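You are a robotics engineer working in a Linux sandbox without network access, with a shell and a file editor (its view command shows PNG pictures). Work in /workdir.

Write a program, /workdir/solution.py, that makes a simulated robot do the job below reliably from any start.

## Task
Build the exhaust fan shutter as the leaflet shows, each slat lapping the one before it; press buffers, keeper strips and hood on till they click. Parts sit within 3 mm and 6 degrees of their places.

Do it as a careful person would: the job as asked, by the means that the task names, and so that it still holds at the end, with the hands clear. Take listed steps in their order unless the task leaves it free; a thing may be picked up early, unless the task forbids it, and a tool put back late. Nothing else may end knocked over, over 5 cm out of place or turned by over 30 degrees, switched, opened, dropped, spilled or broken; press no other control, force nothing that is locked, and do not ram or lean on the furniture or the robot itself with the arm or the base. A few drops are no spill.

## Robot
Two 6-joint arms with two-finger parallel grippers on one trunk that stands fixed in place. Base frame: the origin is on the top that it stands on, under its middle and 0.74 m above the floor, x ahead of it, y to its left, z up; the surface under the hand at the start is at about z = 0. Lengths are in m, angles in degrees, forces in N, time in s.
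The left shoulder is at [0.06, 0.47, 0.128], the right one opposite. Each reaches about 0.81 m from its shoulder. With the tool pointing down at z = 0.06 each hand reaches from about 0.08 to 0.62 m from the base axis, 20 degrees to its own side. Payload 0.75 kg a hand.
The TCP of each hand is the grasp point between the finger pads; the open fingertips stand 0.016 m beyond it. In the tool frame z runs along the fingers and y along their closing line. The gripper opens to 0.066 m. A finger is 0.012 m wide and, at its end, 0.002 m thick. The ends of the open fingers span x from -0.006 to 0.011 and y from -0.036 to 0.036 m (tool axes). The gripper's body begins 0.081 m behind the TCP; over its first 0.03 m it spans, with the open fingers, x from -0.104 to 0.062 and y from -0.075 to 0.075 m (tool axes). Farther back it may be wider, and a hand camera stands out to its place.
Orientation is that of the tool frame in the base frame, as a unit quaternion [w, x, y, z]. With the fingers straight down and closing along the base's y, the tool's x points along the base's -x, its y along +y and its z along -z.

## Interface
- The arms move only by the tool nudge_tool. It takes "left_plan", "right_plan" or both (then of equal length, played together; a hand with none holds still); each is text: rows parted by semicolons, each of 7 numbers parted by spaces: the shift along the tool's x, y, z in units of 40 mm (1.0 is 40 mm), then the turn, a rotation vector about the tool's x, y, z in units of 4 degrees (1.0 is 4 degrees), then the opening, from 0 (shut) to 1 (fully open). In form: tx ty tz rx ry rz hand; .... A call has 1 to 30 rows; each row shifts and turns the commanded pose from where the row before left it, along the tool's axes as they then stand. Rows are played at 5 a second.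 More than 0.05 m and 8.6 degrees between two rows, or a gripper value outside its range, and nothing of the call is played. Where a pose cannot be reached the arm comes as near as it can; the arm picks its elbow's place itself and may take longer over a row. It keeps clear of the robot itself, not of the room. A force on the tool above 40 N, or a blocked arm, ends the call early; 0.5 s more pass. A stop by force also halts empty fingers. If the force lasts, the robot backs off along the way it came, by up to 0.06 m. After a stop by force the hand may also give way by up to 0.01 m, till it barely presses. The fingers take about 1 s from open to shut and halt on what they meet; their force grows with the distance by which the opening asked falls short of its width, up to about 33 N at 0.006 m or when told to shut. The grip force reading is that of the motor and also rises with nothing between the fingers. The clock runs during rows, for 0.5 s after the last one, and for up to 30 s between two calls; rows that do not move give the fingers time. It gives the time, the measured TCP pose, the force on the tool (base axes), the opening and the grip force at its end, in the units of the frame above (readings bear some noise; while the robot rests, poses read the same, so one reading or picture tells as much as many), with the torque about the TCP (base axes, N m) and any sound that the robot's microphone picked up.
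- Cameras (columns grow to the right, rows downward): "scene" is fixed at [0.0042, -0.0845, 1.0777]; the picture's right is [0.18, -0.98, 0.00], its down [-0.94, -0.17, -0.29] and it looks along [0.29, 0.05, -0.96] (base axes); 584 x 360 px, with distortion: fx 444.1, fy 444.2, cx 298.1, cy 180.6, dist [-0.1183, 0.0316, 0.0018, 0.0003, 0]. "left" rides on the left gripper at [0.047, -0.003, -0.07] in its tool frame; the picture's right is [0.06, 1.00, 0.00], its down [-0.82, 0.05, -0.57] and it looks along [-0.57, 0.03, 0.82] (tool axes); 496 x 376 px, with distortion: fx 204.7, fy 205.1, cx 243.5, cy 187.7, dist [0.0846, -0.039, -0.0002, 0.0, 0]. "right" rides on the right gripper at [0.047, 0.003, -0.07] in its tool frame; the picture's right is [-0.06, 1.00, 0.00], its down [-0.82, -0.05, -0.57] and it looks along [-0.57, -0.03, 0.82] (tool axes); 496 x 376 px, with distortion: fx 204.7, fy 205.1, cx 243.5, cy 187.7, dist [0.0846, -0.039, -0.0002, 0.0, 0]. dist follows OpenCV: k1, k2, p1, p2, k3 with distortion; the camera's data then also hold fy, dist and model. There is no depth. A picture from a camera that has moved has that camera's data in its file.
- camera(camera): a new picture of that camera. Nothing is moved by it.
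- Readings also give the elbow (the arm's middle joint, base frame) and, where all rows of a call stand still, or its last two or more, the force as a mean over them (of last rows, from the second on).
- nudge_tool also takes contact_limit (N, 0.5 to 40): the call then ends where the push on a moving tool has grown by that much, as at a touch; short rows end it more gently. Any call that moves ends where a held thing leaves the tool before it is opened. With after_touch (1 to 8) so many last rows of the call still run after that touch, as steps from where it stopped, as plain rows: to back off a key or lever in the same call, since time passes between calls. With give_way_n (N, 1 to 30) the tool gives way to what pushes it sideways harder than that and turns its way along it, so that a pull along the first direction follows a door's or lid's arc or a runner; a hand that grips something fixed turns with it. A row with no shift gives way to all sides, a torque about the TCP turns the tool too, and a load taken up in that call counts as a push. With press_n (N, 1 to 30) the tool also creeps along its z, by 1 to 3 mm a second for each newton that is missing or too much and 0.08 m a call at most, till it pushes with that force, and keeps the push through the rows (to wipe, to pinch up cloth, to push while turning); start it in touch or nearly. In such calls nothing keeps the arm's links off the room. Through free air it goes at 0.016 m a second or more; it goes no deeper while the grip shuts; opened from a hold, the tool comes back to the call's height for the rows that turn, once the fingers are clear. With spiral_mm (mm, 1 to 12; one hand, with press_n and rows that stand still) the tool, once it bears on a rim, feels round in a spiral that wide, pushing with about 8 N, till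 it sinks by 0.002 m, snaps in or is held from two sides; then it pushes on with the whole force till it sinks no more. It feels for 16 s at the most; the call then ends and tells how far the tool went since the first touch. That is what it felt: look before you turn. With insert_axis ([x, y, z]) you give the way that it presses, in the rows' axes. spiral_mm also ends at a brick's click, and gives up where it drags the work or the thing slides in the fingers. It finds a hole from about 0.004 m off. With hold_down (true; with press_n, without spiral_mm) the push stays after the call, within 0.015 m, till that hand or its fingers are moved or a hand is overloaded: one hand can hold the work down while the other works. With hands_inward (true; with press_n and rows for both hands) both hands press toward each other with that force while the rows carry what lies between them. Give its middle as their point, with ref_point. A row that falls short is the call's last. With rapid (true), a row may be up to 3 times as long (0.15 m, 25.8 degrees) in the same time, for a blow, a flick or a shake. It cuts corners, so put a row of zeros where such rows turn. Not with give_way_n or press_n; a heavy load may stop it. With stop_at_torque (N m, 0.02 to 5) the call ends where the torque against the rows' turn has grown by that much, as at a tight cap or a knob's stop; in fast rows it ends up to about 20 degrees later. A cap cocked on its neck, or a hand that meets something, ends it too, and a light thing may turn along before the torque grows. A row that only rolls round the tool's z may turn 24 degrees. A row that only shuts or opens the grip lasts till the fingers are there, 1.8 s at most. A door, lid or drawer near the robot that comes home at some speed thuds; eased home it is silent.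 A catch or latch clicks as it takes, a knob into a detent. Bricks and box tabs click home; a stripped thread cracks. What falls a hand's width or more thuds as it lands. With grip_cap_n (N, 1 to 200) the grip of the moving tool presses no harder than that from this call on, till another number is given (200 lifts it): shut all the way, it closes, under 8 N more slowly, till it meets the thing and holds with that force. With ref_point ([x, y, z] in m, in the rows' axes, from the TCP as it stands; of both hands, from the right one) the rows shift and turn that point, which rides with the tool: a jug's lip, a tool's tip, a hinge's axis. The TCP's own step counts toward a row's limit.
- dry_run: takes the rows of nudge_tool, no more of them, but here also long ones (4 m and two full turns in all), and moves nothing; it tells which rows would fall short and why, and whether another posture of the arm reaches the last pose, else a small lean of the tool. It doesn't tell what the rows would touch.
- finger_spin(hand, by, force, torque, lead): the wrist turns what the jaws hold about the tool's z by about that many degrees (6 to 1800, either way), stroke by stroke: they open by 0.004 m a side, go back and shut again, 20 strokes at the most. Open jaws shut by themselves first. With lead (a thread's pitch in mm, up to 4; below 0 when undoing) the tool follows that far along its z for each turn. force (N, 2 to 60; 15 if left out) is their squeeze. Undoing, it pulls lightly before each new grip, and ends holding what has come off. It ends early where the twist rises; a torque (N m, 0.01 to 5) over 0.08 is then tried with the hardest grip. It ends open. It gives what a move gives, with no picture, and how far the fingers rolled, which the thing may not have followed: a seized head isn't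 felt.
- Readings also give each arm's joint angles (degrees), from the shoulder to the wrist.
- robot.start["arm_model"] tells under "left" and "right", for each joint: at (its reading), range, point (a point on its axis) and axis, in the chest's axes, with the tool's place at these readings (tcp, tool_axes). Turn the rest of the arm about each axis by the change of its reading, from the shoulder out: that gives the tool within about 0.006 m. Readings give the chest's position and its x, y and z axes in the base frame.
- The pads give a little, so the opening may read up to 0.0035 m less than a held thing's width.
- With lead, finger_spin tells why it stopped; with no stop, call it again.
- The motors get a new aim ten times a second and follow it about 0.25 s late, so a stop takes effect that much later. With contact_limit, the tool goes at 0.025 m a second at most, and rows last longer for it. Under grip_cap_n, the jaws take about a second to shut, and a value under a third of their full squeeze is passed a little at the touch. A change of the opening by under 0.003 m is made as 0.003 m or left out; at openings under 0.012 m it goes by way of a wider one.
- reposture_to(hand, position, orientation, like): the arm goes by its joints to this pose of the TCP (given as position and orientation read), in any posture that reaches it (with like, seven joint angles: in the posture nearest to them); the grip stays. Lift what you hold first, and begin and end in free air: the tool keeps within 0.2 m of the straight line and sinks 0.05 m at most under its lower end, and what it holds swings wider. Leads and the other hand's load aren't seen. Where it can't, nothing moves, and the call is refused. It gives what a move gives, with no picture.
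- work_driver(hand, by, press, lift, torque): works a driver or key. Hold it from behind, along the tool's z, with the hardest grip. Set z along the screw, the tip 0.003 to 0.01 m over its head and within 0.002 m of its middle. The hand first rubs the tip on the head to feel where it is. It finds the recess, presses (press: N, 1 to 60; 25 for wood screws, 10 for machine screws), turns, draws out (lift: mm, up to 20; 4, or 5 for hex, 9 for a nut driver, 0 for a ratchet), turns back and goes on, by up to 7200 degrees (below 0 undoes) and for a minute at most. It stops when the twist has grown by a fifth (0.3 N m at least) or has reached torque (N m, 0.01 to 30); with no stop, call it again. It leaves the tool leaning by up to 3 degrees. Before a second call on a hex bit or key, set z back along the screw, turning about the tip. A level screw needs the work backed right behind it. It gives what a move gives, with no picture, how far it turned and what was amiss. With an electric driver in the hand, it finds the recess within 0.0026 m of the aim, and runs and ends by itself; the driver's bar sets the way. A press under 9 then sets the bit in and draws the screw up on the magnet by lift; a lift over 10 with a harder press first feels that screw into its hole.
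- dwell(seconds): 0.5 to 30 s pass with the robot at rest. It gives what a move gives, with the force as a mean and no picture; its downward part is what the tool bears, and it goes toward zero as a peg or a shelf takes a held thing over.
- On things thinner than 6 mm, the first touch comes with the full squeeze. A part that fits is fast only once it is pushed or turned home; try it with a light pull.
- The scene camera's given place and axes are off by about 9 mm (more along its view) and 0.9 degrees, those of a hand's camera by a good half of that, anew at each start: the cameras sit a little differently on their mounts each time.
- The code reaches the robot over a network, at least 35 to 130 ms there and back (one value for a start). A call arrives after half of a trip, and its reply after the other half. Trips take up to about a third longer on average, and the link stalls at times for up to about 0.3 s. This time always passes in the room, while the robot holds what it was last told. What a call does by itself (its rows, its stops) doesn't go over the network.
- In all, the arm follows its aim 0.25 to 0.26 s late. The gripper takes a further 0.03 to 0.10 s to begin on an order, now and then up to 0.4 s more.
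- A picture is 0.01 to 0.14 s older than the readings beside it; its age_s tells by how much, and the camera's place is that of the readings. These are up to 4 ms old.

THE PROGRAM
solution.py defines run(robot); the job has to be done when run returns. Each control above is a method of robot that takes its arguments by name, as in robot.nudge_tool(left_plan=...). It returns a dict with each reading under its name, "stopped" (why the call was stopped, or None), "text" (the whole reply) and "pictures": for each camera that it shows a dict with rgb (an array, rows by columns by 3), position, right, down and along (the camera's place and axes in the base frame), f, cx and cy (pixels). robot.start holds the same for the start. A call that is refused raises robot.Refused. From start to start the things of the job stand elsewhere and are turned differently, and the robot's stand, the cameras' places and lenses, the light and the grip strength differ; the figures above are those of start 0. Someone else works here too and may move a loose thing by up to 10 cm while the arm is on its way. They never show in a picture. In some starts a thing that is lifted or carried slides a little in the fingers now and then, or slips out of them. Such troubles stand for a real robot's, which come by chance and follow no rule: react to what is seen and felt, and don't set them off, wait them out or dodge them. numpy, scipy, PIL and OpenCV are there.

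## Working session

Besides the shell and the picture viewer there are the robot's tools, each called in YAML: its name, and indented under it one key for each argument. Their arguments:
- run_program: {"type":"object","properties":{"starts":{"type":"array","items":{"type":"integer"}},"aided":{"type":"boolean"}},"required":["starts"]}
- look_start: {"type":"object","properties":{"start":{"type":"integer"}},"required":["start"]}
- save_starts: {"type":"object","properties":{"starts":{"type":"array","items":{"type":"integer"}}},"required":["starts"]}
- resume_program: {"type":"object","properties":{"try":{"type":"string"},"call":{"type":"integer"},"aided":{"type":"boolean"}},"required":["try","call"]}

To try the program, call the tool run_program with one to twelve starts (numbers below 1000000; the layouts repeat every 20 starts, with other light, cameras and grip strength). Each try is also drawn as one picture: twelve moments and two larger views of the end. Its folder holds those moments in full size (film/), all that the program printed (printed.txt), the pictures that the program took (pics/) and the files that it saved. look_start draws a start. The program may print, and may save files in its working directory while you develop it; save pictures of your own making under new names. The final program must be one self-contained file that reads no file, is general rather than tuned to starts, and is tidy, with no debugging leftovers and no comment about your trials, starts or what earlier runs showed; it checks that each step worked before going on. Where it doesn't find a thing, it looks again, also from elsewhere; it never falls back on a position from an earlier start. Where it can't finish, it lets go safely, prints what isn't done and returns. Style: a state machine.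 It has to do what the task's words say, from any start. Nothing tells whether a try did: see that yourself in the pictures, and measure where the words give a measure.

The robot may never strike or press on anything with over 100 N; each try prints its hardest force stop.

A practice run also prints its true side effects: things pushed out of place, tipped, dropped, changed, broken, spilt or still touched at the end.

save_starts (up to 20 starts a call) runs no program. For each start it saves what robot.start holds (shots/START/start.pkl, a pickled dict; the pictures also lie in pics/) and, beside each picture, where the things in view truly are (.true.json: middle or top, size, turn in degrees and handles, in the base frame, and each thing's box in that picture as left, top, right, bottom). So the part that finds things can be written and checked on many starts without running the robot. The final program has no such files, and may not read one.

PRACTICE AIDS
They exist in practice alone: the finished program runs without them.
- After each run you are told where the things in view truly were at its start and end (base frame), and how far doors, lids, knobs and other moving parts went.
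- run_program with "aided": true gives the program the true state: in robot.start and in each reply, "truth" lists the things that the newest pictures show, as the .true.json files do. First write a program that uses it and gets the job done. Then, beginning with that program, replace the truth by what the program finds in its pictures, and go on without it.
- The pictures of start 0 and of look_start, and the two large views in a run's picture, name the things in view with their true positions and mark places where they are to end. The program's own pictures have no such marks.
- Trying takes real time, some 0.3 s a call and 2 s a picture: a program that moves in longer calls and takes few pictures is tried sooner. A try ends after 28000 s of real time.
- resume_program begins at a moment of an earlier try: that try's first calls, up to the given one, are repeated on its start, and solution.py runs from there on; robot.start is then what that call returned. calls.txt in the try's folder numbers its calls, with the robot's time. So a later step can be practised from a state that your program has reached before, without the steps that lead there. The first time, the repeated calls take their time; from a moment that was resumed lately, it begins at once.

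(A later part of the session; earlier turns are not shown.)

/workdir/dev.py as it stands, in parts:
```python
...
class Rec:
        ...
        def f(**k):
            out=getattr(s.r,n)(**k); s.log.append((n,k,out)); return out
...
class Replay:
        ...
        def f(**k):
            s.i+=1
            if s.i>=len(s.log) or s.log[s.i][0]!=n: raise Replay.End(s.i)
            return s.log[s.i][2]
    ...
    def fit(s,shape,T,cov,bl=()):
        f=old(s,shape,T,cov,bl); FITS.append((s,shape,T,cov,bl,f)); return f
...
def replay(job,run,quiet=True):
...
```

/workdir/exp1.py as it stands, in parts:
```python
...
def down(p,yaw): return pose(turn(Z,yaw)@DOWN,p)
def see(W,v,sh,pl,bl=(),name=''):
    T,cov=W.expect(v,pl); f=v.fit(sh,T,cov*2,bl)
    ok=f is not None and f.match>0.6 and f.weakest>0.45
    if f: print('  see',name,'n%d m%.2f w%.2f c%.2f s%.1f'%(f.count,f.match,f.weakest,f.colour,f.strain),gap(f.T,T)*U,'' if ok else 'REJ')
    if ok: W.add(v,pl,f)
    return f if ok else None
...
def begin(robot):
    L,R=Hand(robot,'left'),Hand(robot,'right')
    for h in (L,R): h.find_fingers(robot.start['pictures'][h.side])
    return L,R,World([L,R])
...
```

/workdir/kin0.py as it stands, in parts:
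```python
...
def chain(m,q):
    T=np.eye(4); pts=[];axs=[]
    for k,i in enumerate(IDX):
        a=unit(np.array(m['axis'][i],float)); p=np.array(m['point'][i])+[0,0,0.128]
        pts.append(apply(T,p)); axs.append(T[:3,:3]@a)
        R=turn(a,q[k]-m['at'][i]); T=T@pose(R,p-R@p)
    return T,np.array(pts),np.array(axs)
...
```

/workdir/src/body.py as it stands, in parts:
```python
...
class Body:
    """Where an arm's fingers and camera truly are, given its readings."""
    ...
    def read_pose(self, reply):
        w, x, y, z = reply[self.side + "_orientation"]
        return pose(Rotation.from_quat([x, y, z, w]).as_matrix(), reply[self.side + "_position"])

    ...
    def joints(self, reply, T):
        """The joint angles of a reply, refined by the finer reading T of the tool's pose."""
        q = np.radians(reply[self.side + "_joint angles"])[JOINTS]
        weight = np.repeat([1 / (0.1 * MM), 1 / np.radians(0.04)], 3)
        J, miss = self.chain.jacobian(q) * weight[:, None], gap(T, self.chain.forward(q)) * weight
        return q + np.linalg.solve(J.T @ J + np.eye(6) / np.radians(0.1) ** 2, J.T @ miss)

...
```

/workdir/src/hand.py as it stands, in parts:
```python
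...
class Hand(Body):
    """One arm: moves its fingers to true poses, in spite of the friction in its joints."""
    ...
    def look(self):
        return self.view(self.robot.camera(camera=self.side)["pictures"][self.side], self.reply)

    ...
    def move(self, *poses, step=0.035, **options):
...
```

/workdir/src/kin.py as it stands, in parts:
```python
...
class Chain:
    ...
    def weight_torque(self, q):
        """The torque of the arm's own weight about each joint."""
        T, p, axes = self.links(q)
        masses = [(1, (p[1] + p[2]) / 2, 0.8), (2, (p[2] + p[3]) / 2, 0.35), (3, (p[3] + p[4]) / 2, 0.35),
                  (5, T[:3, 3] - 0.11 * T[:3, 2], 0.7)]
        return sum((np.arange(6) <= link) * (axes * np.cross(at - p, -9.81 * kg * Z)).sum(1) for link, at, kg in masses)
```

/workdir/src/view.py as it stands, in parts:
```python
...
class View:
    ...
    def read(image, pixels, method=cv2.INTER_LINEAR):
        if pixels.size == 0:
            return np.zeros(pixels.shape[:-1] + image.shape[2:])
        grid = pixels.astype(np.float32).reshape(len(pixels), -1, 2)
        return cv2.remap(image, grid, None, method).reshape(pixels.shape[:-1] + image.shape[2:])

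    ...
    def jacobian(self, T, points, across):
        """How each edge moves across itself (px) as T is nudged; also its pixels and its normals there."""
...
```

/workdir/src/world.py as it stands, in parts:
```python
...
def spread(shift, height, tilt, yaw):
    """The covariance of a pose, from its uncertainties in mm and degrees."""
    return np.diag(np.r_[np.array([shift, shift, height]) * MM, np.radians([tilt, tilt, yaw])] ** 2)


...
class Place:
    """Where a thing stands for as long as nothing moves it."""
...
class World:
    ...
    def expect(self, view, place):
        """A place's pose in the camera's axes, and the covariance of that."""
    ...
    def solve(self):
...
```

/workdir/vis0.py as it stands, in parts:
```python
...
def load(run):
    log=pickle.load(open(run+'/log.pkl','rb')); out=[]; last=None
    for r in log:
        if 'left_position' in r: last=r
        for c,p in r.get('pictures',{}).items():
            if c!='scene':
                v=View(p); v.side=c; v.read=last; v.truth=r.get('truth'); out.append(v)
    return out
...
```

```bash
cd /workdir; cat src/hand.py dev.py exp1.py
```

```text
from src.parts import *
import itertools

# The joints stick until their command leads them by this much; the shoulder's share grows with its load.
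DEAD_BAND = np.radians([0.14, 0.135, 0.42, 0.18, 0.22, 0.15])
JOINT_NOISE = np.radians([0.06, 0.1, 0.12, 0.1, 0.12, 0.12])


class Trouble(Exception):
    """A step did not go as it should."""


class Hand(Body):
    """One arm: moves its fingers to true poses, in spite of the friction in its joints."""

    def __init__(self, robot, side):
        super().__init__(robot.start, side)
        self.robot, self.reply = robot, robot.start
        self.q = self.joints(self.reply, self.read_pose(self.reply))
        self.command, self.band = self.q.copy(), DEAD_BAND.copy()
        self.opening = FULL_OPENING
        self.clicks = 0

    @property
    def T(self):
        return self.tool(self.q)

    @property
    def width(self):
        return self.reply[self.side + "_gripper_width"]

    def look(self):
        return self.view(self.robot.camera(camera=self.side)["pictures"][self.side], self.reply)

    def joints_for(self, T, near=None):
        """The readings at which the fingers are truly at T, or None if that is not well within reach."""
        base, hand = self.ends(self.errors)
        goal = inv(base) @ T @ inv(hand)
        shoulder = self.chain.points[1]
        wrist = goal[:3, 3] - 0.2 * goal[:3, 2] - shoulder
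        if np.linalg.norm(wrist) > 0.594 or np.linalg.norm(wrist[:2]) < 0.1:
            return None
        q = near
        if near is None:
            q, home = self.chain.zero.copy(), self.chain.points[4] - shoulder
            q[0] += (np.arctan2(wrist[1], wrist[0]) - np.arctan2(home[1], home[0])) * self.chain.axes[0, 2]
            now, _, axes = self.chain.links(q)
            q[5] += rotvec(goal[:3, :3] @ now[:3, :3].T) @ axes[5]
        q = self.chain.inverse(goal, q)
        if q is None:
            return None
        q = q - self.offsets(q, self.errors)
        if near is None:
            q[5] = (q[5] + np.pi) % (2 * np.pi) - np.pi
        low, high = self.chain.range.T
        return q if np.all((q > low + 0.04) & (q < high - 0.04)) else None

    def path(self, q, T, step):
        """Joint angles along the straight way from q to T, eased at both ends; or None."""
        end = self.joints_for(T)
        if end is None:
            return None
        start = self.tool(q)
        count = max(np.linalg.norm(T[:3, 3] - start[:3, 3]) / step, np.abs(end - q).max() / np.radians(9) * min(2, 0.035 / step))
        count = int(count * 1.15) + 2
        pace = np.minimum(np.minimum(np.arange(count) + 1, count - np.arange(count)), 3)
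        way, near = [], q
        for share in np.cumsum(pace) / pace.sum():
            blend = q + (end - q) * share
            near = self.joints_for(pose(self.tool(blend)[:3, :3], start[:3, 3] + (T[:3, 3] - start[:3, 3]) * share), near)
            way.append(blend if near is None else near)
            near = way[-1]
        return way

    def bands(self, q):
        load = abs(self.chain.weight_torque(q)[1])
        return self.band * (1, max(load, 2), 1, 1, 1, 1)

    def play(self, commands, **options):
        """Sends joint commands as rows. Returns whether the rows ran to their end."""
        rows, aim = [], self.chain.forward(self.command)
        for command in commands:
            goal = self.chain.forward(command)
            whole = gap(goal, aim)
            count = int(max(np.linalg.norm(whole[:3]) / 0.048, np.linalg.norm(whole[3:]) / np.radians(8.4))) + 1
            for _ in range(count):
                local = both(aim[:3, :3].T) @ whole / count
                rows.append(np.r_[local[:3] / 0.04, np.degrees(local[3:]) / 4, self.opening / FULL_OPENING])
                aim = nudged(aim, whole / count)
        self.command = commands[-1]
        for first in range(0, len(rows), 30):
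            plan = "; ".join(" ".join(f"{value:.6f}" for value in row) for row in rows[first:first + 30])
            self.reply = self.robot.nudge_tool(**{self.side + "_plan": plan}, **options)
            self.q = self.joints(self.reply, self.read_pose(self.reply))
            self.clicks += self.reply["text"].count("click")
            if self.reply["stopped"] or "out of reach" in self.reply["text"]:
                self.command = self.q.copy()
                return False
        return True

    def follow(self, way, free=True, **options):
        """Leads the joints along a way. In free air, what they then lag by corrects the model of their friction."""
        commands, command, reached, sense = [], self.command, self.q, np.zeros(6)
        before, slack = self.q, self.command - self.q
        for q in way:
            moves = np.abs(q - reached) > np.radians(0.04)
            sense = np.where(moves, np.sign(q - reached), sense)
            turning = np.where(moves & (sense != np.sign(q - before)), 1, 0)
            command, reached = np.where(moves, q + sense * self.bands(q), command), np.where(moves, q, reached)
            commands.append(command)
        done = self.play(commands, **options)
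        if done and free:
            short = (reached - self.q) * sense
            stuck = (sense != 0) & (np.abs(self.q - before) < np.radians(0.04))
            self.command = self.command - sense * np.where(stuck, short + np.radians(0.03), 0.7 * short)
            reverse = (slack * sense < -0.5 * self.bands(self.q)) & (np.abs(way[-1] - before).max() < np.radians(4))
            self.band = np.clip(self.band * (1 + 0.15 * reverse * short / self.bands(self.q)), 0.6 * DEAD_BAND, 1.5 * DEAD_BAND)
        return done

    def move(self, *poses, step=0.035, **options):
        way = []
        for T in poses:
            leg = self.path(way[-1] if way else self.q, T, step)
            if leg is None:
                raise Trouble("a pose is out of reach")
            way += leg
        return self.follow(way, **options)

    def settle(self, T, points, tolerance, tries=8):
        """Creeps to T until some points of the tool are within (level, upright) mm of where T puts them."""
        scale = np.tile(1 / (np.array(tolerance)[[0, 0, 1]] * MM), len(points))
        for _ in range(tries):
            now = self.T
            miss = (apply(T, points) - apply(now, points)).ravel() * scale
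            lean = gap(T, now)[3:] / np.radians(1.5)
            if np.abs(miss).max() < 1 and np.abs(lean).max() < 1:
                return True
            J = self.chain.jacobian(self.q)
            J = np.vstack([np.vstack([J[:3] - skew(p) @ J[3:] for p in points @ now[:3, :3].T]) * scale[:, None], J[3:] / np.radians(1.5)])
            miss, best = np.r_[miss, lean], None
            lead = (self.command - self.q) / self.bands(self.q)
            for chosen in itertools.product((0, 1), repeat=6):
                chosen = np.array(chosen, bool)
                step = np.linalg.solve((J * chosen).T @ (J * chosen) + np.eye(6) * 1e3, (J * chosen).T @ miss)
                noise = JOINT_NOISE * chosen * (1.5 - 0.5 * np.clip(lead * np.sign(step), -1, 1))
                cost = ((J @ step - miss) ** 2).sum() + 0.3 * ((J * noise) ** 2).sum()
                if np.abs(step).max() > np.radians(0.05) and (best is None or cost < best[0]):
                    best = cost, step
            if best is None or not self.follow([self.q + best[1]] * 2):
                break
        return False

    def grip(self, opening, **options):
        self.opening = float(np.clip(opening, 0, FULL_OPENING))
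        self.play([self.command] * 3, **options)
import pickle,sys,time
sys.path.insert(0,'/workdir')
from src.hand import *
U=np.r_[[1e3]*3,[57.3]*3]
np.set_printoptions(linewidth=200,suppress=True,precision=1)
class Rec:
    def __init__(s,robot): s.r=robot; s.start=robot.start; s.Refused=robot.Refused; s.log=[('start',{},robot.start)]
    def __getattr__(s,n):
        def f(**k):
            out=getattr(s.r,n)(**k); s.log.append((n,k,out)); return out
        return f
    def save(s): pickle.dump(s.log,open('log.pkl','wb'))
    def truth(s,name):
        for n,k,r in s.log[::-1]:
            t=[t for t in r.get('truth') or [] if t['name']==name]
            if t: return t
class Replay:
    class Refused(Exception): pass
    class End(BaseException): pass
    def __init__(s,run): s.log=pickle.load(open(run+'/log.pkl','rb')); s.start=s.log[0][2]; s.i=0
    def __getattr__(s,n):
        def f(**k):
            s.i+=1
            if s.i>=len(s.log) or s.log[s.i][0]!=n: raise Replay.End(s.i)
            return s.log[s.i][2]
        return f
def draw(view,items,sc=2,gam=1):
    im=cv2.resize((255*(view.rgb/255.)**gam).astype(np.uint8),None,fx=sc,fy=sc,interpolation=cv2.INTER_CUBIC)
    for shape,T in items:
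        P,a,rim=view.edges(shape,T,[o for o in items if o[1] is not T],max(0.7,5/sc))
        for (u,v),r in zip(view.project(apply(T,P)),rim):
            cv2.circle(im,(int(round(((u+.5)*sc-.5)*8)),int(round(((v+.5)*sc-.5)*8))),6,(255,0,0) if r else (0,90,255),-1,cv2.LINE_AA,3)
    return im
def sheet(ims,cols,path='/workdir/v/m.png'):
    ims=list(ims); H=max(i.shape[0] for i in ims);W=max(i.shape[1] for i in ims)
    ims=[cv2.copyMakeBorder(i,0,H-i.shape[0],0,W-i.shape[1],0) for i in ims]
    while len(ims)%cols: ims.append(ims[0]*0)
    cv2.imwrite(path,np.vstack([np.hstack(ims[i:i+cols]) for i in range(0,len(ims),cols)])[:,:,::-1])
FITS=[]
def spy():
    old=View.fit
    def fit(s,shape,T,cov,bl=()):
        f=old(s,shape,T,cov,bl); FITS.append((s,shape,T,cov,bl,f)); return f
    View.fit=fit
def replay(job,run,quiet=True):
    import io,contextlib,traceback
    spy(); r=Replay(run); r2=Rec(r)
    with contextlib.redirect_stdout(io.StringIO() if quiet else sys.stdout):
        try: job(r2)
        except Replay.End as e: print('replay ended at',e,file=sys.stderr)
        except Exception: traceback.print_exc(limit=-1)
    return r2
from dev import *
def down(p,yaw): return pose(turn(Z,yaw)@DOWN,p)
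def see(W,v,sh,pl,bl=(),name=''):
    T,cov=W.expect(v,pl); f=v.fit(sh,T,cov*2,bl)
    ok=f is not None and f.match>0.6 and f.weakest>0.45
    if f: print('  see',name,'n%d m%.2f w%.2f c%.2f s%.1f'%(f.count,f.match,f.weakest,f.colour,f.strain),gap(f.T,T)*U,'' if ok else 'REJ')
    if ok: W.add(v,pl,f)
    return f if ok else None
def state(h,tag,T=None):
    r=h.reply; s=h.side
    print(tag,'t',r['t'],(gap(h.T,T)*U) if T is not None else h.T[:3,3]*1e3,'F',r[s+'_wrist_force'],'w',h.width,r[s+'_grasp_force'],r['stopped'] or '',[l for l in r['text'].split('\n') if l and not l.startswith(('left','right','t:','chest'))] or '')
def begin(robot):
    L,R=Hand(robot,'left'),Hand(robot,'right')
    for h in (L,R): h.find_fingers(robot.start['pictures'][h.side])
    return L,R,World([L,R])
def tpose(t,z): return pose(turn(Z,t['yaw']),(t['centre'][0],t['centre'][1],z))
def move_frame(robot,L,R,W):
    R.move(down((0.25,-0.3,0.16),0))
    fr=Place(tpose(robot.truth('shutter frame')[0],0),spread(8,.2,.05,4))
    c=fr.T[:3,3]
    for yaw,dz in ((0,0.15),(-90,0.13),(-160,0.15),(60,0.13)):
        T=down(c+(0,0,dz)+turn(Z,yaw)@(0.02,0,0),yaw)
        if L.joints_for(T) is None: T=down(c+(-0.05,0.05,dz),yaw)
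        L.move(T); state(L,'view',T); see(W,L.look(),FRAME,fr,name='frame')
    goal=pose(turn(Z,180),(0.225,0.04,0)); opts=[]
    for name,p,a in (('head',(0,85.1,27),0),('sideA',(80.1,-4,27),90),('sideB',(-80.1,-4,27),90)):
        for flip in (0,180):
            G=pose(turn(Z,a+flip)@DOWN,np.array(p)*MM)@pose(p=(-0.003,0,0))
            qs=[L.joints_for(pose(p=(0,0,z))@F@G) for F in (fr.T,goal) for z in (0,0.07)]
            if all(q is not None for q in qs): opts.append((abs(qs[0][5]-qs[2][5])+(name!='head')*2,name,G))
    _,name,G=min(opts,key=lambda o:o[0]); print(name)
    up=lambda T,z: pose(p=(0,0,z))@T
    L.opening=0.045
    L.move(up(fr.T@G,0.09),up(fr.T@G,0.04)); state(L,'hover',up(fr.T@G,0.04))
    fr=Place(fr.T,spread(8,.2,.05,4)); see(W,L.look(),FRAME,fr,name='frame')
    L.move(fr.T@G,step=0.012); state(L,'down',fr.T@G)
    n=len(robot.log); print(L.settle(fr.T@G,np.array([[0,0,TIP]]),(0.8,1)),len(robot.log)-n); state(L,'settled',fr.T@G)
    L.grip(0); state(L,'grip',fr.T@G)
    v=L.look(); f=see(W,v,FRAME,Place(fr.T,spread(2,.3,.2,1)),name='gripped'); H=f.T
    T0=L.T
    for z in (0.02,0.06):
        L.move(up(T0,z),step=0.01); state(L,'lift',up(T0,z))
        v=L.look(); f=v.fit(FRAME,H,spread(4,4,5,5)); print('  in hand',f.match,gap(L.camera(v.q)@f.T,L.camera(v.q)@H)*U,'world',gap(L.camera(v.q)@f.T,fr.T)*U); H=f.T
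    G=inv(L.mount@H)
    L.move(up(goal@G,0.06),step=0.02); state(L,'carried',up(goal@G,0.06))
    v=L.look(); f=v.fit(FRAME,H,spread(4,4,5,5)); print('  in hand',f.match,gap(L.camera(v.q)@f.T,L.camera(v.q)@H)*U); H=f.T; G=inv(L.mount@H)
    L.move(up(goal@G,0.008),step=0.012); L.settle(up(goal@G,0.008),np.array([[0,0,TIP]]),(1.5,2)); L.move(up(goal@G,-0.001),step=0.005,free=False); state(L,'set',goal@G)
    L.grip(0.04); L.move(up(L.T,0.06),step=0.015); L.opening=FULL_OPENING
    fr=Place(goal,spread(5,.2,.05,3))
    L.move(down((0.24,0.04,0.14),-30)); see(W,L.look(),FRAME,fr,name='frame'); print(gap(fr.T,goal)*U,robot.truth('shutter frame'))
    print('err',L.errors/ERROR_SPREAD,'band',L.band/DEAD_BAND)
    return fr
def job(robot):
    L,R,W=begin(robot); move_frame(robot,L,R,W)
    for dz in (0.0,):
        T=down((0.3,0.12,0.10),0); L.move(T)
        for k in range(8):
            T=nudged(T,np.r_[np.random.default_rng(k).uniform(-1,1,3)*0.004,0,0,0]); n=len(robot.log)
            ok=L.settle(T,np.array([[0.05,0,TIP],[-0.11,0,TIP]]),(0.5,1.0),tries=12); print(ok,len(robot.log)-n,gap(L.T,T)*U)
```

View /workdir/start0/pics/000_scene.png

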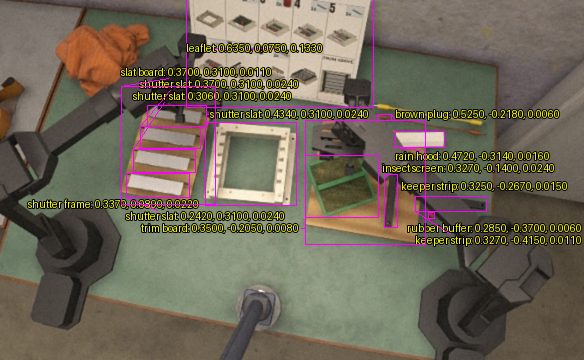

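```bash
cd /workdir; ls runs/008_start7 runs/008_start7/*; cat runs/008_start7/printed.txt | head -50; cat shots/0/pics/*scene*.true.json | head -120; df -h /workdir /tmp; rm -f rec.pkl
```

```text
runs/008_start7/calls.txt
runs/008_start7/film.png
runs/008_start7/log.pkl
runs/008_start7/printed.txt
runs/008_start7/solution.py

runs/008_start7:
calls.txt
film
film.png
log.pkl
pics
printed.txt
solution.py

runs/008_start7/film:
00_0s.png
01_0s.png
02_7s.png
03_7s.png
04_18s.png
05_18s.png
06_24s.png
07_24s.png
08_30s.png
09_30s.png
10_32s.png
11_32s.png

runs/008_start7/pics:
000_left.json
000_left.png
000_right.json
000_right.png
000_scene.json
000_scene.png
003_left.json
003_left.png
006_left.json
006_left.png
008_left.json
008_left.png
011_left.json
011_left.png
014_left.json
014_left.png
022_left.json
022_left.png
view t 3.5 [-0.8  0.8 -3.3  0.2 -0.  -0. ] F [0.8, 0.1, 1.7] w 0.066 0.2  
  see frame n562 m0.91 w0.86 c0.99 s0.9 [-12.6  -6.9  -8.7   1.7  -1.8  -2.8] 
view t 7.1 [ 1.1 -2.1 -0.9  0.2 -0.   0.1] F [-2.5, 3.4, -0.3] w 0.066 0.1  
  see frame n444 m0.91 w0.77 c0.99 s0.3 [ 0.3  0.   0.2 -0.2  0.1  0.1] 
view t 11.2 [-1.1  1.6  0.8  0.3  0.2  0.1] F [0.9, -2.3, 0.3] w 0.066 0.1  
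  see frame n595 m0.90 w0.80 c0.97 s0.4 [-0.2 -0.1 -0.2 -0.1 -0.   0.1] 
view t 17.9 [ 0.  -0.8  2.4 -0.5 -0.1 -0.1] F [1.2, -1.7, 0.5] w 0.066 0.0  
  see frame n485 m0.88 w0.68 c0.99 s0.9 [-0.1  0.3  0.2  0.2 -0.3 -0.1] 
head
hover t 24.1 [ 1.2  0.5 -3.   0.2  0.1 -0.1] F [0.2, -0.4, 1.2] w 0.045 0.0  
  see frame n221 m0.89 w0.78 c1.00 s0.3 [-0.   0.  -0.3  0.  -0.2  0. ] 
down t 26.1 [ 0.4  0.4 -1.   0.2 -0.   0. ] F [-0.4, -0.9, 1.7] w 0.045 0.1  
True 4
settled t 30.0 [-0.8  0.6  0.  -0.2 -0.2  0.2] F [2.1, -4.0, 0.0] w 0.045 0.1  
grip t 31.6 [-0.5  0.9  0.2 -0.1 -0.3  0.2] F [0.8, -2.3, 0.7] w 0.0217 32.7  
  see gripped n199 m0.78 w0.38 c0.99 s1.6 [-1.2  0.1 -1.1 -0.  -0.4 -0.4] REJ
Traceback (most recent call last):
  File "solution.py", line 5, in run
    try: E.job(r)
         ~~~~~^^^
  File "/workdir/exp1.py", line 54, in job
    L,R,W=begin(robot); move_frame(robot,L,R,W)
                        ~~~~~~~~~~^^^^^^^^^^^^^
  File "/workdir/exp1.py", line 39, in move_frame
    v=L.look(); f=see(W,v,FRAME,Place(fr.T,spread(2,.3,.2,1)),name='gripped'); H=f.T
                                                                                 ^^^
AttributeError: 'NoneType' object has no attribute 'T'
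{"time_s": 0.0, "things": [{"name": "shutter frame", "centre": [0.337, 0.089, 0.022], "size": [0.212, 0.192, 0.043], "yaw": -85.0, "tilt": 0, "foot_top_z": [0.0, 0.043], "box": [205, 122, 296, 205]}, {"name": "shutter slat", "centre": [0.242, 0.31, 0.024], "size": [0.161, 0.037, 0.014], "yaw": -90.0, "tilt": 0, "foot_top_z": [0.017, 0.031], "box": [126, 173, 189, 197]}, {"name": "shutter slat", "centre": [0.306, 0.31, 0.024], "size": [0.161, 0.037, 0.014], "yaw": -90.0, "tilt": 0, "foot_top_z": [0.017, 0.031], "box": [133, 149, 195, 172]}, {"name": "shutter slat", "centre": [0.37, 0.31, 0.024], "size": [0.161, 0.037, 0.014], "yaw": -90.0, "tilt": 0, "foot_top_z": [0.017, 0.031], "box": [140, 126, 200, 148]}, {"name": "shutter slat", "centre": [0.434, 0.31, 0.024], "size": [0.161, 0.037, 0.014], "yaw": -90.0, "tilt": 0, "foot_top_z": [0.017, 0.031], "box": [147, 105, 206, 126]}, {"name": "shutter slat", "centre": [0.498, 0.31, 0.024], "size": [0.161, 0.037, 0.014], "yaw": -90.0, "tilt": 0, "foot_top_z": [0.017, 0.031]}, {"name": "insect screen", "centre": [0.327, -0.14, 0.024], "size": [0.137, 0.141, 0.016], "yaw": -61.0, "tilt": 0, "foot_top_z": [0.016, 0.032], "box": [305, 155, 378, 217]}, {"name": "rubber buffer", "centre": [0.462, -0.103, 0.015], "size": [0.012, 0.012, 0.012], "yaw": -167.0, "tilt": 0, "foot_top_z": [0.009, 0.021]}, {"name": "rubber buffer", "centre": [0.285, -0.37, 0.006], "size": [0.012, 0.012, 0.012], "yaw": -96.0, "tilt": 0, "foot_top_z": [0.0, 0.012], "box": [428, 212, 434, 218]}, {"name": "keeper strip", "centre": [0.325, -0.267, 0.015], "size": [0.018, 0.176, 0.012], "yaw": -90.0, "tilt": 0, "foot_top_z": [0.009, 0.021], "box": [384, 174, 397, 227]}, {"name": "keeper strip", "centre": [0.327, -0.415, 0.011], "size": [0.018, 0.176, 0.012], "yaw":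 -178.0, "tilt": 3, "foot_top_z": [0.0, 0.022], "box": [415, 196, 486, 211]}, {"name": "rain hood", "centre": [0.472, -0.314, 0.016], "size": [0.138, 0.018, 0.036], "yaw": -78.0, "tilt": 105, "foot_top_z": [0.002, 0.029], "box": [395, 131, 444, 147]}, {"name": "trim board", "centre": [0.35, -0.205, 0.008], "size": [0.27, 0.28, 0.016], "yaw": -90.0, "tilt": 0, "foot_top_z": [0.0, 0.016], "box": [305, 120, 425, 244]}, {"name": "slat board", "centre": [0.37, 0.31, 0.011], "size": [0.18, 0.32, 0.021], "yaw": -90.0, "tilt": 0, "foot_top_z": [0.0, 0.021], "box": [121, 86, 215, 204]}, {"name": "brown plug", "centre": [0.525, -0.218, 0.006], "size": [0.012, 0.012, 0.054], "yaw": 0.0, "tilt": 90, "foot_top_z": [0.0, 0.012], "box": [377, 114, 391, 120]}, {"name": "leaflet", "centre": [0.635, 0.075, 0.133], "size": [0.42, 0.193, 0.265], "yaw": -90.0, "tilt": 0, "foot_top_z": [0.0, 0.265], "box": [186, -13, 373, 107]}]}Filesystem      Size  Used Avail Use% Mounted on
/dev/vda        252G  2.2G   80G   3% /
/dev/vda        252G  2.2G   80G   3% /
```

```bash
cd /workdir; python - <<'E'
s=open('exp1.py').read()
s=s.replace("v=L.look(); f=see(W,v,FRAME,Place(fr.T,spread(2,.3,.2,1)),name='gripped'); H=f.T","v=L.look(); H=v.fit(FRAME,*W.expect(v,Place(fr.T,spread(2,.3,.2,1)))).T")
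s=s.replace("spread(4,4,5,5)","spread(2,2,4,4)")
open('exp1.py','w').write(s)
E
cat solution.py
```

```text
import sys; sys.path.insert(0,'/workdir')
import exp1 as E
def run(robot):
    r=E.Rec(robot)
    try: E.job(r)
    finally: r.save()
```

run_program:
  starts: [7]
  aided: true

```text
start 7: the program ran to its end; ended at 104 s after 81 calls; force stops 0; side effects: none; picture: runs/009_start7/film.png
truly, at the start (base frame, m): shutter frame middle [0.285, 0.072, 0.022], turned -101.0 degrees; shutter slat middle [0.198, 0.308, 0.024], turned -92.0 degrees; shutter slat middle [0.262, 0.306, 0.024], turned -92.0 degrees; shutter slat middle [0.326, 0.305, 0.024], turned -92.0 degrees; shutter slat middle [0.39, 0.303, 0.024], turned -92.0 degrees; shutter slat middle [0.454, 0.301, 0.024], turned -92.0 degrees; insect screen middle [0.365, -0.155, 0.024], turned -90.0 degrees; rubber buffer middle [0.263, -0.091, 0.015], turned -37.0 degrees; keeper strip middle [0.263, -0.416, 0.006], turned -58.0 degrees; keeper strip middle [0.254, -0.315, 0.015], turned -84.0 degrees; rain hood middle [0.475, -0.175, 0.027], turned -90.0 degrees; trim board middle [0.35, -0.205, 0.008], turned -90.0 degrees; brown plug middle [0.525, -0.218, 0.006], turned 0.0 degrees; slat board middle [0.326, 0.305, 0.011], turned -92.0 degrees; yellow plug middle [0.554, -0.218, 0.006], turned 0.0 degrees; brown lead middle [0.525, -0.345, 0.003]
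truly, at the end (base frame, m): shutter frame middle [0.226, 0.035, 0.022], turned 179.0 degrees; shutter slat middle [0.198, 0.308, 0.024], turned -92.0 degrees; shutter slat middle [0.262, 0.306, 0.024], turned -92.0 degrees; shutter slat middle [0.326, 0.305, 0.024], turned -92.0 degrees; shutter slat middle [0.39, 0.303, 0.024], turned -92.0 degrees; shutter slat middle [0.454, 0.301, 0.024], turned -92.0 degrees; insect screen middle [0.365, -0.155, 0.024], turned -90.0 degrees; rubber buffer middle [0.263, -0.091, 0.015], turned -37.0 degrees; rubber buffer middle [0.202, -0.253, 0.006], turned -99.0 degrees; keeper strip middle [0.263, -0.416, 0.006], turned -58.0 degrees; keeper strip middle [0.254, -0.315, 0.015], turned -84.0 degrees; rain hood middle [0.475, -0.175, 0.027], turned -90.0 degrees; trim board middle [0.35, -0.205, 0.008], turned -90.0 degrees; slat board middle [0.326, 0.305, 0.011], turned -92.0 degrees; leaflet middle [0.634, 0.102, 0.133], turned -92.0 degrees; brown lead middle [0.525, -0.345, 0.003]
view t 3.5 [ 0.1  0.8 -3.   0.2  0.1  0. ] F [0.8, 0.0, 1.6] w 0.066 0.2  
  see frame n559 m0.90 w0.86 c0.99 s0.9 [-12.7  -6.6  -8.9   1.7  -1.9  -2.8] 
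view t 7.1 [-0.5  1.2 -3.8  0.7  0.2  0.2] F [-1.8, 1.5, 0.7] w 0.066 0.1  
  see frame n446 m0.89 w0.69 c1.00 s0.5 [ 0.2 -0.1  0.5 -0.3  0.   0.1] 
view t 11.3 [-0.9 -1.1  1.7 -0.3  0.   0.1] F [1.4, -3.5, 1.0] w 0.066 0.1  
  see frame n589 m0.90 w0.84 c0.97 s0.3 [-0.2 -0.3 -0.3  0.1  0.  -0. ] 
view t 18.1 [ 0.9 -0.1  2.9 -0.5 -0.4 -0.2] F [1.2, -1.8, 0.6] w 0.066 0.0  
  see frame n484 m0.90 w0.84 c0.99 s0.7 [ 0.  -0.   0.3  0.2 -0.2 -0.1] 
head
hover t 24.3 [-0.   0.7 -4.5  0.3  0.2 -0.3] F [0.2, -0.4, 1.1] w 0.045 0.0  
  see frame n225 m0.89 w0.72 c1.00 s0.7 [-0.3  0.  -0.4  0.1 -0.2 -0.1] 
down t 26.3 [-0.4 -0.2 -1.8  0.   0.3 -0. ] F [-0.5, -0.9, 1.7] w 0.045 0.1  
True 1
settled t 27.4 [-0.2  0.2 -0.  -0.2  0.2  0.5] F [2.9, -3.6, -1.5] w 0.045 0.1  
grip t 29.0 [ 0.2 -0.   1.  -0.4 -0.1  0.5] F [1.8, -2.1, 0.7] w 0.0217 33.3  
lift t 30.7 [-1.1  2.3 -8.9  0.7  0.5  0.2] F [0.3, -0.4, -7.4] w 0.0217 33.0  
  in hand 0.7859484903935022 [-0.5 -0.1  0.5 -0.3  0.5  0.2] world [-2.3  2.3 12.8  0.5  1.2  0.4]
lift t 33.0 [ 0.2  1.  -3.5  0.7  0.4 -0. ] F [1.0, -0.6, -8.3] w 0.0217 33.4  
  in hand 0.781688159056096 [ 0.2 -0.1 -0.7 -0.2 -0.3 -0. ] world [-0.8  1.2 57.6  0.3  0.7  0.3]
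carried t 37.0 [ 0.9 -0.4 -0.   0.2 -0.8  0.1] F [-1.8, 4.5, -6.4] w 0.0217 33.3  
  in hand 0.7428388842211614 [-0.4  0.5  0.6  0.6  0.5  0.1]
set t 40.3 [ 0.6 -0.9  0.9 -0.1 -0.2 -0.2] F [-0.2, -3.6, -0.3] w 0.0218 33.0  
  see frame n571 m0.88 w0.76 c0.96 s0.3 [-1.9  1.1  0.9 -0.  -0.1  0.1] 
[ 0.3 -1.6 -0.   0.  -0.  -0.1] [{'name': 'shutter frame', 'centre': [0.226, 0.035, 0.022], 'size': [0.212, 0.192, 0.043], 'yaw': 179.0, 'tilt': 0, 'foot_top_z': [0.0, 0.043]}]
err [ 0.1  0.3 -0.1 -1.   0.6  0.  -0.1  0.  -0.   0.   0.  -0.   0.1  0.2 -0.   0.  -0.1 -0.  -0.2 -0.1 -0. ] band [1. 1. 1. 1. 1. 1.]
True 7 [ 0.4  0.4 -0.3 -0.7 -0.1  0. ]
True 4 [-0.1  0.2  0.6  0.4  0.1 -0.1]
False 12 [ 0.1  0.1 -1.  -0.   0.   0. ]
True 5 [ 0.3  0.1  0.7 -0.5 -0.  -0.1]
True 10 [ 0.4  0.2  0.1 -0.6 -0.3  0.2]
True 5 [ 0.2 -0.1  0.7 -0.1 -0.1 -0.1]
True 4 [ 0.5  0.3  0.3 -0.1  0.  -0. ]
True 6 [-0.2 -0.3 -0.4  0.4 -0.2 -0.1]
```

```bash
cd /workdir; cat > an_k.py <<'E'
from dev import *
import exp1,sys
np.set_printoptions(precision=2)
rows={'left':[],'right':[]}
old=Hand.play
def play(s,c,**o):
    ok=old(s,c,**o); r=s.reply
    w=np.r_[r[s.side+'_wrist_force'],r[s.side+'_torque']]
    rows[s.side].append((np.degrees(s.command-s.q),s.chain.jacobian(s.q).T@w,s.chain.weight_torque(s.q),w)); return ok
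Hand.play=play
# log the true sum of commands
replay(exp1.job,'runs/009_start7')
d=np.array([r[0] for r in rows['left']]);t=np.array([r[1] for r in rows['left']])
for j in range(6):
    A=np.c_[d[:,j],np.ones(len(d))]; c=np.linalg.lstsq(A,t[:,j],rcond=None)[0]
    print(j,'Nm/deg',c,'Nm/rad',c[0]*57.3,'res',np.std(A@c-t[:,j]),'std',np.std(t[:,j]))
for a,b in zip(d[:22],t[:22]): print(a,b)
E
python an_k.py; python - <<'E'
import pickle
L=pickle.load(open('/workdir/runs/009_start7/log.pkl','rb'))
print(L[20][2]['text']); print(L[20][2].keys())
import json,glob,collections
c=collections.Counter()
for f in glob.glob('/workdir/shots/*/pics/*.true.json'):
    for t in json.load(open(f))['things']: c[t['name']]+=1
print(c)
E
```

```text
0 Nm/deg [-0.35  0.02] Nm/rad -20.302999510895543 res 0.23629384270679304 std 0.2385654680328325
1 Nm/deg [-0.4   0.19] Nm/rad -23.003302989777836 res 0.765033825783845 std 0.8143639917690129
2 Nm/deg [-0.76 -0.14] Nm/rad -43.46392704678541 res 0.6654539507155259 std 0.704329225801252
3 Nm/deg [ 0.01 -0.  ] Nm/rad 0.3275798106634646 res 0.1283418807874622 std 0.1283471618559302
4 Nm/deg [-0.35 -0.17] Nm/rad -19.798124041121085 res 0.37532415618396303 std 0.3830179097026753
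5 Nm/deg [ 0.   -0.01] Nm/rad 0.19789413056133617 res 0.02520197367651439 std 0.025211094396129664
[0.19 0.71 0.04 0.21 0.03 0.19] [-0.32 -0.68 -0.52 -0.18 -0.03  0.  ]
[ 0.06  0.47  0.31  0.4  -0.46 -0.48] [ 0.42 -0.33  0.33  0.16  0.44  0.02]
[ 0.04 -0.72  0.61  0.04  0.13 -0.29] [ 0.12 -0.35 -1.18  0.09 -0.74  0.  ]
[-0.08 -0.39  0.37 -0.07  0.01  0.43] [-0.02 -0.23 -0.71 -0.04 -0.41 -0.03]
[-0.13  0.55  0.25 -0.06 -0.02  0.13] [ 0.06 -0.55 -0.4   0.05 -0.05 -0.02]
[-0.11  0.73  0.49 -0.02 -0.23  0.26] [ 0.51 -0.86 -0.55  0.14 -0.02 -0.03]
[-0.12 -0.82  0.19  0.03 -0.07 -0.2 ] [-0.09  0.37 -0.91 -0.03 -0.87 -0.04]
[-0.15 -0.74  0.07  0.14  0.13 -0.24] [-0.16 -0.8  -1.2  -0.11 -0.73  0.03]
[-0.1  -1.65 -0.92  0.16  0.52 -0.4 ] [ 0.02  3.36  1.58 -0.33 -0.5  -0.05]
[ 0.17 -1.55 -0.02  0.27 -0.34 -0.1 ] [-0.24  3.81  1.76 -0.45 -0.63 -0.03]
[-0.1   0.9  -0.28  0.72  0.25 -0.6 ] [ 0.25  3.11  2.5   0.23  0.46 -0.02]
[-0.1   0.47  1.03  0.29 -0.4  -0.22] [-0.15  2.3   0.8   0.07 -0.62  0.  ]
[-0.17  1.03  0.73  0.28 -0.38  0.03] [ 0.65  0.29 -0.4   0.15 -0.22  0.02]
[-0.08  1.02  0.71  0.17 -0.39  0.02] [-0.13  0.04 -0.06 -0.08 -0.1  -0.  ]
[-0.05 -0.25 -0.09  0.12 -0.03 -0.13] [ 0.1   0.89  0.4   0.03 -0.1  -0.02]
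[-0.22 -0.1   0.14  0.1   0.16  0.16] [-0.34 -0.23 -1.01 -0.06 -0.7   0.01]
[-0.02 -0.51  0.38 -0.22 -0.11  0.22] [-0.05  0.39 -0.85  0.03 -0.74  0.01]
[-0.03  0.72  0.05 -0.17  0.14  0.02] [ 0.06 -0.01  0.31 -0.01  0.19  0.02]
[-0.01 -0.5   0.01 -0.07  0.05 -0.06] [ 0.54  0.22 -0.7   0.27 -0.52 -0.  ]
[ 0.05  0.56 -0.03 -0.04 -0.36  0.06] [ 0.34 -0.04  0.31  0.09  0.21 -0.01]
[ 0.02 -0.86  0.05 -0.02 -0.14 -0.02] [-0.29  0.43  0.08 -0.15 -0.09  0.  ]
[-0.04 -0.48  0.08  0.05  0.03  0.05] [ 0.15 -0.15 -0.95  0.14 -0.55  0.02]
t: 37.0
left_position: [0.215, -0.0534, 0.0912]
left_orientation: [0.025, 1.0, 0.006, -0.011]
left_wrist_force: [-1.8, 4.5, -6.4]
left_torque: [-0.6, 0.03, -0.01]
left_gripper_width: 0.0217
left_grasp_force: 33.3
left_joint angles: [72.8, 40.1, 0.0, 55.4, 2.0, 82.1, -106.8]
left_elbow: [0.1309, 0.2419, 0.319]
right_position: [0.2468, -0.2997, 0.1595]
right_orientation: [0.003, -0.001, 1.0, 0.002]
right_wrist_force: [0.4, -0.3, -0.6]
right_torque: [0.02, 0.04, 0.02]
right_gripper_width: 0.066
right_grasp_force: 0.0
right_joint angles: [42.4, -18.7, 0.0, 122.5, 0.0, 75.8, 42.2]
right_elbow: [0.031, -0.4972, 0.431]
left joints allow a turn about the tool's z of: [60.0, -280.0]
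chest position: [-0.0001, 0.0001, 0.128]
chest axes: [[1.0, 0.0, 0.0], [0.0, 1.0, 0.0], [0.0, 0.0, 1.0]]
dict_keys(['stopped', 'text', 't', 'left_position', 'left_orientation', 'left_wrist_force', 'left_torque', 'left_gripper_width', 'left_grasp_force', 'left_joint angles', 'left_elbow', 'right_position', 'right_orientation', 'right_wrist_force', 'right_torque', 'right_gripper_width', 'right_grasp_force', 'right_joint angles', 'right_elbow', "left joints allow a turn about the tool's z of", 'chest position', 'chest axes', 'truth', 'pictures'])
Counter({'shutter slat': 300, 'keeper strip': 120, 'rubber buffer': 81, 'shutter frame': 60, 'insect screen': 60, 'rain hood': 60, 'trim board': 60, 'brown plug': 60, 'slat board': 54, 'yellow plug': 42, 'leaflet': 36, 'brown lead': 21, 'yellow lead': 6})
```

```bash
cd /workdir; cat > exp2.py <<'E'
from exp1 import *
def job(robot):
    L,R,W=begin(robot)
    def raw(tag,dz,n=1,still=2,**o):
        r=robot.nudge_tool(left_plan='; '.join([f'0 0 {dz/40/n} 0 0 0 0']*n+['0 0 0 0 0 0 0']*still),**o)
        print(tag,dz,r['t'],np.array(r['left_position'])*1e3,r['left_wrist_force'],r['left_torque'],r['stopped'] or '',[l for l in r['text'].split('\n') if l and not l.startswith(('left','right','t:','chest'))] or '')
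    L.opening=0; L.move(down((0.17,0.14,0.1),-60),down((0.17,0.14,0.035),-60))
    for k in range(16): raw('dn',3)
    for k in range(8): raw('up',-6)
    raw('cl',40,8,0,contact_limit=6); raw('zero',0,1); raw('up',-15); raw('up',-10)
    raw('dn',22); raw('press',0,10,0,press_n=22); raw('zero',0,1); raw('up',-15); raw('up',-10)
    raw('dn',22); raw('hard',70,14,0); raw('zero',0,1); raw('up',-15); raw('up',-10)
E
sed -i 's/import exp1 as E/import exp2 as E/' solution.py
```

```text
(no output)
```

run_program:
  starts: [0]
  aided: true

```text
start 0: the program ran to its end; ended at 51 s after 39 calls; force stops 4, the hardest at 55 N; side effects: none; picture: runs/010_start0/film.png
truly, at the start (base frame, m): shutter frame middle [0.337, 0.089, 0.022], turned -85.0 degrees; shutter slat middle [0.242, 0.31, 0.024], turned -90.0 degrees; shutter slat middle [0.306, 0.31, 0.024], turned -90.0 degrees; shutter slat middle [0.37, 0.31, 0.024], turned -90.0 degrees; shutter slat middle [0.434, 0.31, 0.024], turned -90.0 degrees; shutter slat middle [0.498, 0.31, 0.024], turned -90.0 degrees; insect screen middle [0.327, -0.14, 0.024], turned -61.0 degrees; rubber buffer middle [0.462, -0.103, 0.015], turned -167.0 degrees; rubber buffer middle [0.285, -0.37, 0.006], turned -96.0 degrees; keeper strip middle [0.325, -0.267, 0.015], turned -90.0 degrees; keeper strip middle [0.327, -0.415, 0.011], turned -178.0 degrees; rain hood middle [0.472, -0.314, 0.016], turned -78.0 degrees; trim board middle [0.35, -0.205, 0.008], turned -90.0 degrees; slat board middle [0.37, 0.31, 0.011], turned -90.0 degrees; brown plug middle [0.525, -0.218, 0.006], turned 0.0 degrees; leaflet middle [0.635, 0.075, 0.133], turned -90.0 degrees
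truly, at the end (base frame, m): shutter frame middle [0.337, 0.089, 0.022], turned -85.0 degrees; shutter slat middle [0.242, 0.31, 0.024], turned -90.0 degrees; shutter slat middle [0.306, 0.31, 0.024], turned -90.0 degrees; shutter slat middle [0.37, 0.31, 0.024], turned -90.0 degrees; shutter slat middle [0.434, 0.31, 0.024], turned -90.0 degrees; shutter slat middle [0.498, 0.31, 0.024], turned -90.0 degrees; insect screen middle [0.327, -0.14, 0.024], turned -61.0 degrees; rubber buffer middle [0.462, -0.103, 0.015], turned -167.0 degrees; rubber buffer middle [0.285, -0.37, 0.006], turned -96.0 degrees; keeper strip middle [0.325, -0.267, 0.015], turned -90.0 degrees; keeper strip middle [0.327, -0.415, 0.011], turned -178.0 degrees; rain hood middle [0.472, -0.314, 0.016], turned -78.0 degrees; trim board middle [0.35, -0.205, 0.008], turned -90.0 degrees; slat board middle [0.37, 0.31, 0.011], turned -90.0 degrees; brown plug middle [0.525, -0.218, 0.006], turned 0.0 degrees; yellow plug middle [0.554, -0.218, 0.006], turned 0.0 degrees
.09, -0.02, -0.02]  ['stops so far: 2, the hardest at 48 N']
up -6 31.0 [171.1 144.7  48.2] [-0.1, -0.3, -2.1] [-0.07, -0.06, -0.01]  ['stops so far: 2, the hardest at 48 N']
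up -6 32.2 [171.2 144.   53.4] [-0.6, 0.2, -1.9] [-0.04, -0.04, -0.07]  ['stops so far: 2, the hardest at 48 N']
cl 40 34.4 [173.1 138.9  24.5] [0.4, -0.1, 1.8] [0.04, 0.04, -0.02]  ['stops so far: 2, the hardest at 48 N']
zero 0 35.6 [173.  139.1  24.3] [0.0, 0.1, 1.6] [0.06, 0.02, -0.01]  ['stops so far: 2, the hardest at 48 N']
up -15 36.8 [171.4 143.7  28.2] [-0.8, -0.8, -2.5] [-0.08, -0.05, -0.02]  ['stops so far: 2, the hardest at 48 N']
up -10 37.9 [171.2 143.9  38.5] [-0.5, -0.6, -2.0] [-0.07, -0.01, 0.01]  ['stops so far: 2, the hardest at 48 N']
dn 22 39.1 [173.3 136.8  28.5] [0.1, -0.6, 1.4] [0.1, 0.03, 0.0]  ['stops so far: 2, the hardest at 48 N']
press 0 40.8 [173.5 136.7  16.3] [-0.2, 1.6, 3.3] [-0.02, 0.02, 0.0] stopped in row 6 (left hand): the force on the tool passed its limit at 44 N (the readings are from after the stop); the commanded pose is now the measured one ['stops so far: 3, the hardest at 48 N', 'stopped in row 6 (left hand): the force on the tool passed its limit at 44 N (the readings are from after the stop); the commanded pose is now the measured one']
zero 0 42.0 [173.5 136.6  16.4] [0.6, 0.7, 0.1] [-0.01, -0.01, -0.01]  ['stops so far: 3, the hardest at 48 N']
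up -15 43.2 [172.1 141.   24.6] [0.0, 0.1, -2.7] [-0.06, -0.04, -0.07]  ['stops so far: 3, the hardest at 48 N']
up -10 44.4 [172.3 141.6  34.6] [0.6, -0.1, -1.0] [-0.04, -0.05, -0.04]  ['stops so far: 3, the hardest at 48 N']
dn 22 45.5 [174.5 135.7  24.6] [0.8, -1.0, 1.0] [0.06, 0.04, -0.05]  ['stops so far: 3, the hardest at 48 N']
hard 70 47.1 [174.5 134.8  16.4] [-0.6, 2.4, 4.6] [0.0, -0.01, -0.01] stopped in row 5 (left hand): the force on the tool passed its limit at 55 N (the readings are from after the stop); the commanded pose is now the measured one ['stops so far: 4, the hardest at 55 N', 'stopped in row 5 (left hand): the force on the tool passed its limit at 55 N (the readings are from after the stop); the commanded pose is now the measured one']
zero 0 48.3 [174.5 134.7  16.5] [-0.2, 0.9, 0.1] [-0.02, -0.03, -0.01]  ['stops so far: 4, the hardest at 55 N']
up -15 49.4 [173.5 138.6  24.5] [-0.4, 0.6, -2.5] [-0.06, -0.05, -0.01]  ['stops so far: 4, the hardest at 55 N']
up -10 50.6 [173.2 139.2  33.7] [0.2, 0.7, -2.7] [-0.06, -0.06, -0.03]  ['stops so far: 4, the hardest at 55 N']
```

```bash
cd /workdir; cut -c1-200 runs/010_start0/printed.txt | head -26
```

```text
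dn 3 5.5 [171.9 139.3  32.6] [0.2, 0.5, 0.8] [0.09, 0.04, 0.05]  
dn 3 6.7 [171.6 140.2  28.5] [0.1, 0.0, 1.0] [0.07, 0.04, 0.03]  
dn 3 7.8 [171.5 140.4  25.6] [-0.6, -0.4, 1.6] [0.09, 0.0, -0.03]  
dn 3 9.0 [172.  139.6  22. ] [-0.4, -0.5, 1.9] [0.08, -0.01, 0.01]  
dn 3 10.2 [171.3 140.9  18.5] [0.9, -0.3, 1.7] [0.04, 0.02, 0.01]  
dn 3 11.4 [171.5 141.1  16.6] [0.2, -0.9, 1.5] [0.05, 0.03, 0.01]  
dn 3 12.6 [171.5 141.1  16.3] [-0.9, 3.3, 17.1] [0.25, 0.09, 0.01]  
dn 3 13.8 [171.5 141.1  16.3] [-2.4, 7.7, 24.5] [0.36, 0.19, 0.01]  
dn 3 14.9 [171.5 141.1  16.3] [-3.5, 11.9, 34.0] [0.49, 0.23, 0.01]  
dn 3 15.9 [172.4 142.1  16.4] [-0.3, -0.5, 1.0] [0.08, 0.04, -0.01] stopped in row 2 (left hand): the force on the tool passed its limit at 46 N (the readings are from after the stop); the commanded p
dn 3 17.1 [172.4 140.1  16.3] [0.4, -0.1, 5.8] [0.1, 0.02, 0.0]  ['stops so far: 1, the hardest at 46 N']
dn 3 18.2 [172.4 140.1  16.3] [-0.5, 4.3, 16.0] [0.26, 0.14, -0.02]  ['stops so far: 1, the hardest at 46 N']
dn 3 19.4 [172.4 140.1  16.3] [-2.5, 9.0, 22.5] [0.36, 0.14, 0.0]  ['stops so far: 1, the hardest at 46 N']
dn 3 20.6 [172.4 140.1  16.3] [-4.2, 13.8, 32.8] [0.54, 0.23, -0.01]  ['stops so far: 1, the hardest at 46 N']
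dn 3 21.6 [172.4 140.1  16.3] [-0.6, 0.7, 3.8] [0.0, 0.01, -0.03] stopped in row 3 (left hand): the force on the tool passed its limit at 48 N (the readings are from after the stop); the commanded pos
dn 3 22.8 [172.4 140.1  16.3] [-2.0, 4.9, 8.6] [0.16, 0.08, -0.03]  ['stops so far: 2, the hardest at 48 N']
up -6 24.0 [172.3 140.3  16.4] [0.1, -0.5, -1.2] [-0.1, -0.01, -0.01]  ['stops so far: 2, the hardest at 48 N']
up -6 25.1 [171.3 143.8  19. ] [0.1, -1.4, -1.6] [-0.08, -0.04, 0.01]  ['stops so far: 2, the hardest at 48 N']
up -6 26.3 [171.3 144.   24.3] [-1.5, -0.6, -2.3] [-0.05, 0.01, -0.01]  ['stops so far: 2, the hardest at 48 N']
up -6 27.5 [171.3 143.8  30.3] [0.4, -0.5, -2.0] [-0.05, -0.05, 0.0]  ['stops so far: 2, the hardest at 48 N']
up -6 28.7 [171.5 144.   35.8] [0.2, -0.2, -1.6] [-0.05, -0.03, -0.01]  ['stops so far: 2, the hardest at 48 N']
up -6 29.9 [171.3 144.1  41.8] [-0.2, 0.3, -1.9] [-0.09, -0.02, -0.02]  ['stops so far: 2, the hardest at 48 N']
up -6 31.0 [171.1 144.7  48.2] [-0.1, -0.3, -2.1] [-0.07, -0.06, -0.01]  ['stops so far: 2, the hardest at 48 N']
up -6 32.2 [171.2 144.   53.4] [-0.6, 0.2, -1.9] [-0.04, -0.04, -0.07]  ['stops so far: 2, the hardest at 48 N']
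cl 40 34.4 [173.1 138.9  24.5] [0.4, -0.1, 1.8] [0.04, 0.04, -0.02]  ['stops so far: 2, the hardest at 48 N']
zero 0 35.6 [173.  139.1  24.3] [0.0, 0.1, 1.6] [0.06, 0.02, -0.01]  ['stops so far: 2, the hardest at 48 N']
```

```bash
cd /workdir; cat > an_k.py <<'E'
from dev import *
np.set_printoptions(precision=3)
log=pickle.load(open('runs/010_start0/log.pkl','rb'))
B=Body(log[0][2],'left')
for a,b in ((8,10),(13,15)):
    ra,rb=log[a][2],log[b][2]
    q=B.joints(ra,B.read_pose(ra)); J=B.chain.jacobian(q)
    w=np.r_[rb['left_wrist_force'],rb['left_torque']]-np.r_[ra['left_wrist_force'],ra['left_torque']]
    dq=np.linalg.solve(J,np.r_[0,0,-0.006,0,0,0]); tau=-J.T@w
    print(w,'dq deg',np.degrees(dq),'tau',tau,'K',tau/dq)
print(log[0][2]['arm_model']['left'])
E
python an_k.py
```

```text
[-2.6   8.6  16.9   0.24  0.14  0.  ] dq deg [ 0.     0.761  0.346 -0.008 -1.107  0.013] tau [ 0.105  4.594  0.058  0.007 -2.07   0.002] K [1310717.48      345.696       9.619     -48.153     107.129       8.866]
[-3.7   9.5  16.8   0.28  0.09  0.01] dq deg [ 0.     0.764  0.346 -0.006 -1.11   0.01 ] tau [-0.142  4.424 -0.428 -0.067 -2.29  -0.008] K [-2357457.27       331.653      -70.873      596.505      118.145      -48.051]
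{'at': [41.58, 10.71, 0.0, 77.82, 0.03, 92.36, 41.3], 'range': [[-175.0, 175.0], [-104.0, 70.0], [0.0, 0.0], [2.0, 178.0], [-175.0, 175.0], [-105.0, 126.0], [-175.0, 175.0]], 'point': [[0.06, 0.47, -0.048], [0.06, 0.47, 0.0], [0.06, 0.47, 0.0], [0.1455, 0.3942, 0.2837], [0.295, 0.2615, 0.2889], [0.3698, 0.1951, 0.2914], [0.3685, 0.1962, 0.1867]], 'axis': [[0.0, 0.0, -1.0], [0.6637, 0.748, 0.0], [0.0, 0.0, 0.0], [0.6637, 0.748, 0.0], [-0.7478, 0.6635, -0.0257], [0.6637, 0.748, -0.0006], [0.012, -0.0099, 0.9999]], 'slides': [False, False, False, False, False, False, False], 'tcp': [0.3675, 0.1971, 0.0917], 'tool_axes': [[-0.9999, 0.0041, 0.0113], [0.0043, 0.9999, 0.0098], [-0.0112, 0.0099, -0.9999]]}
```

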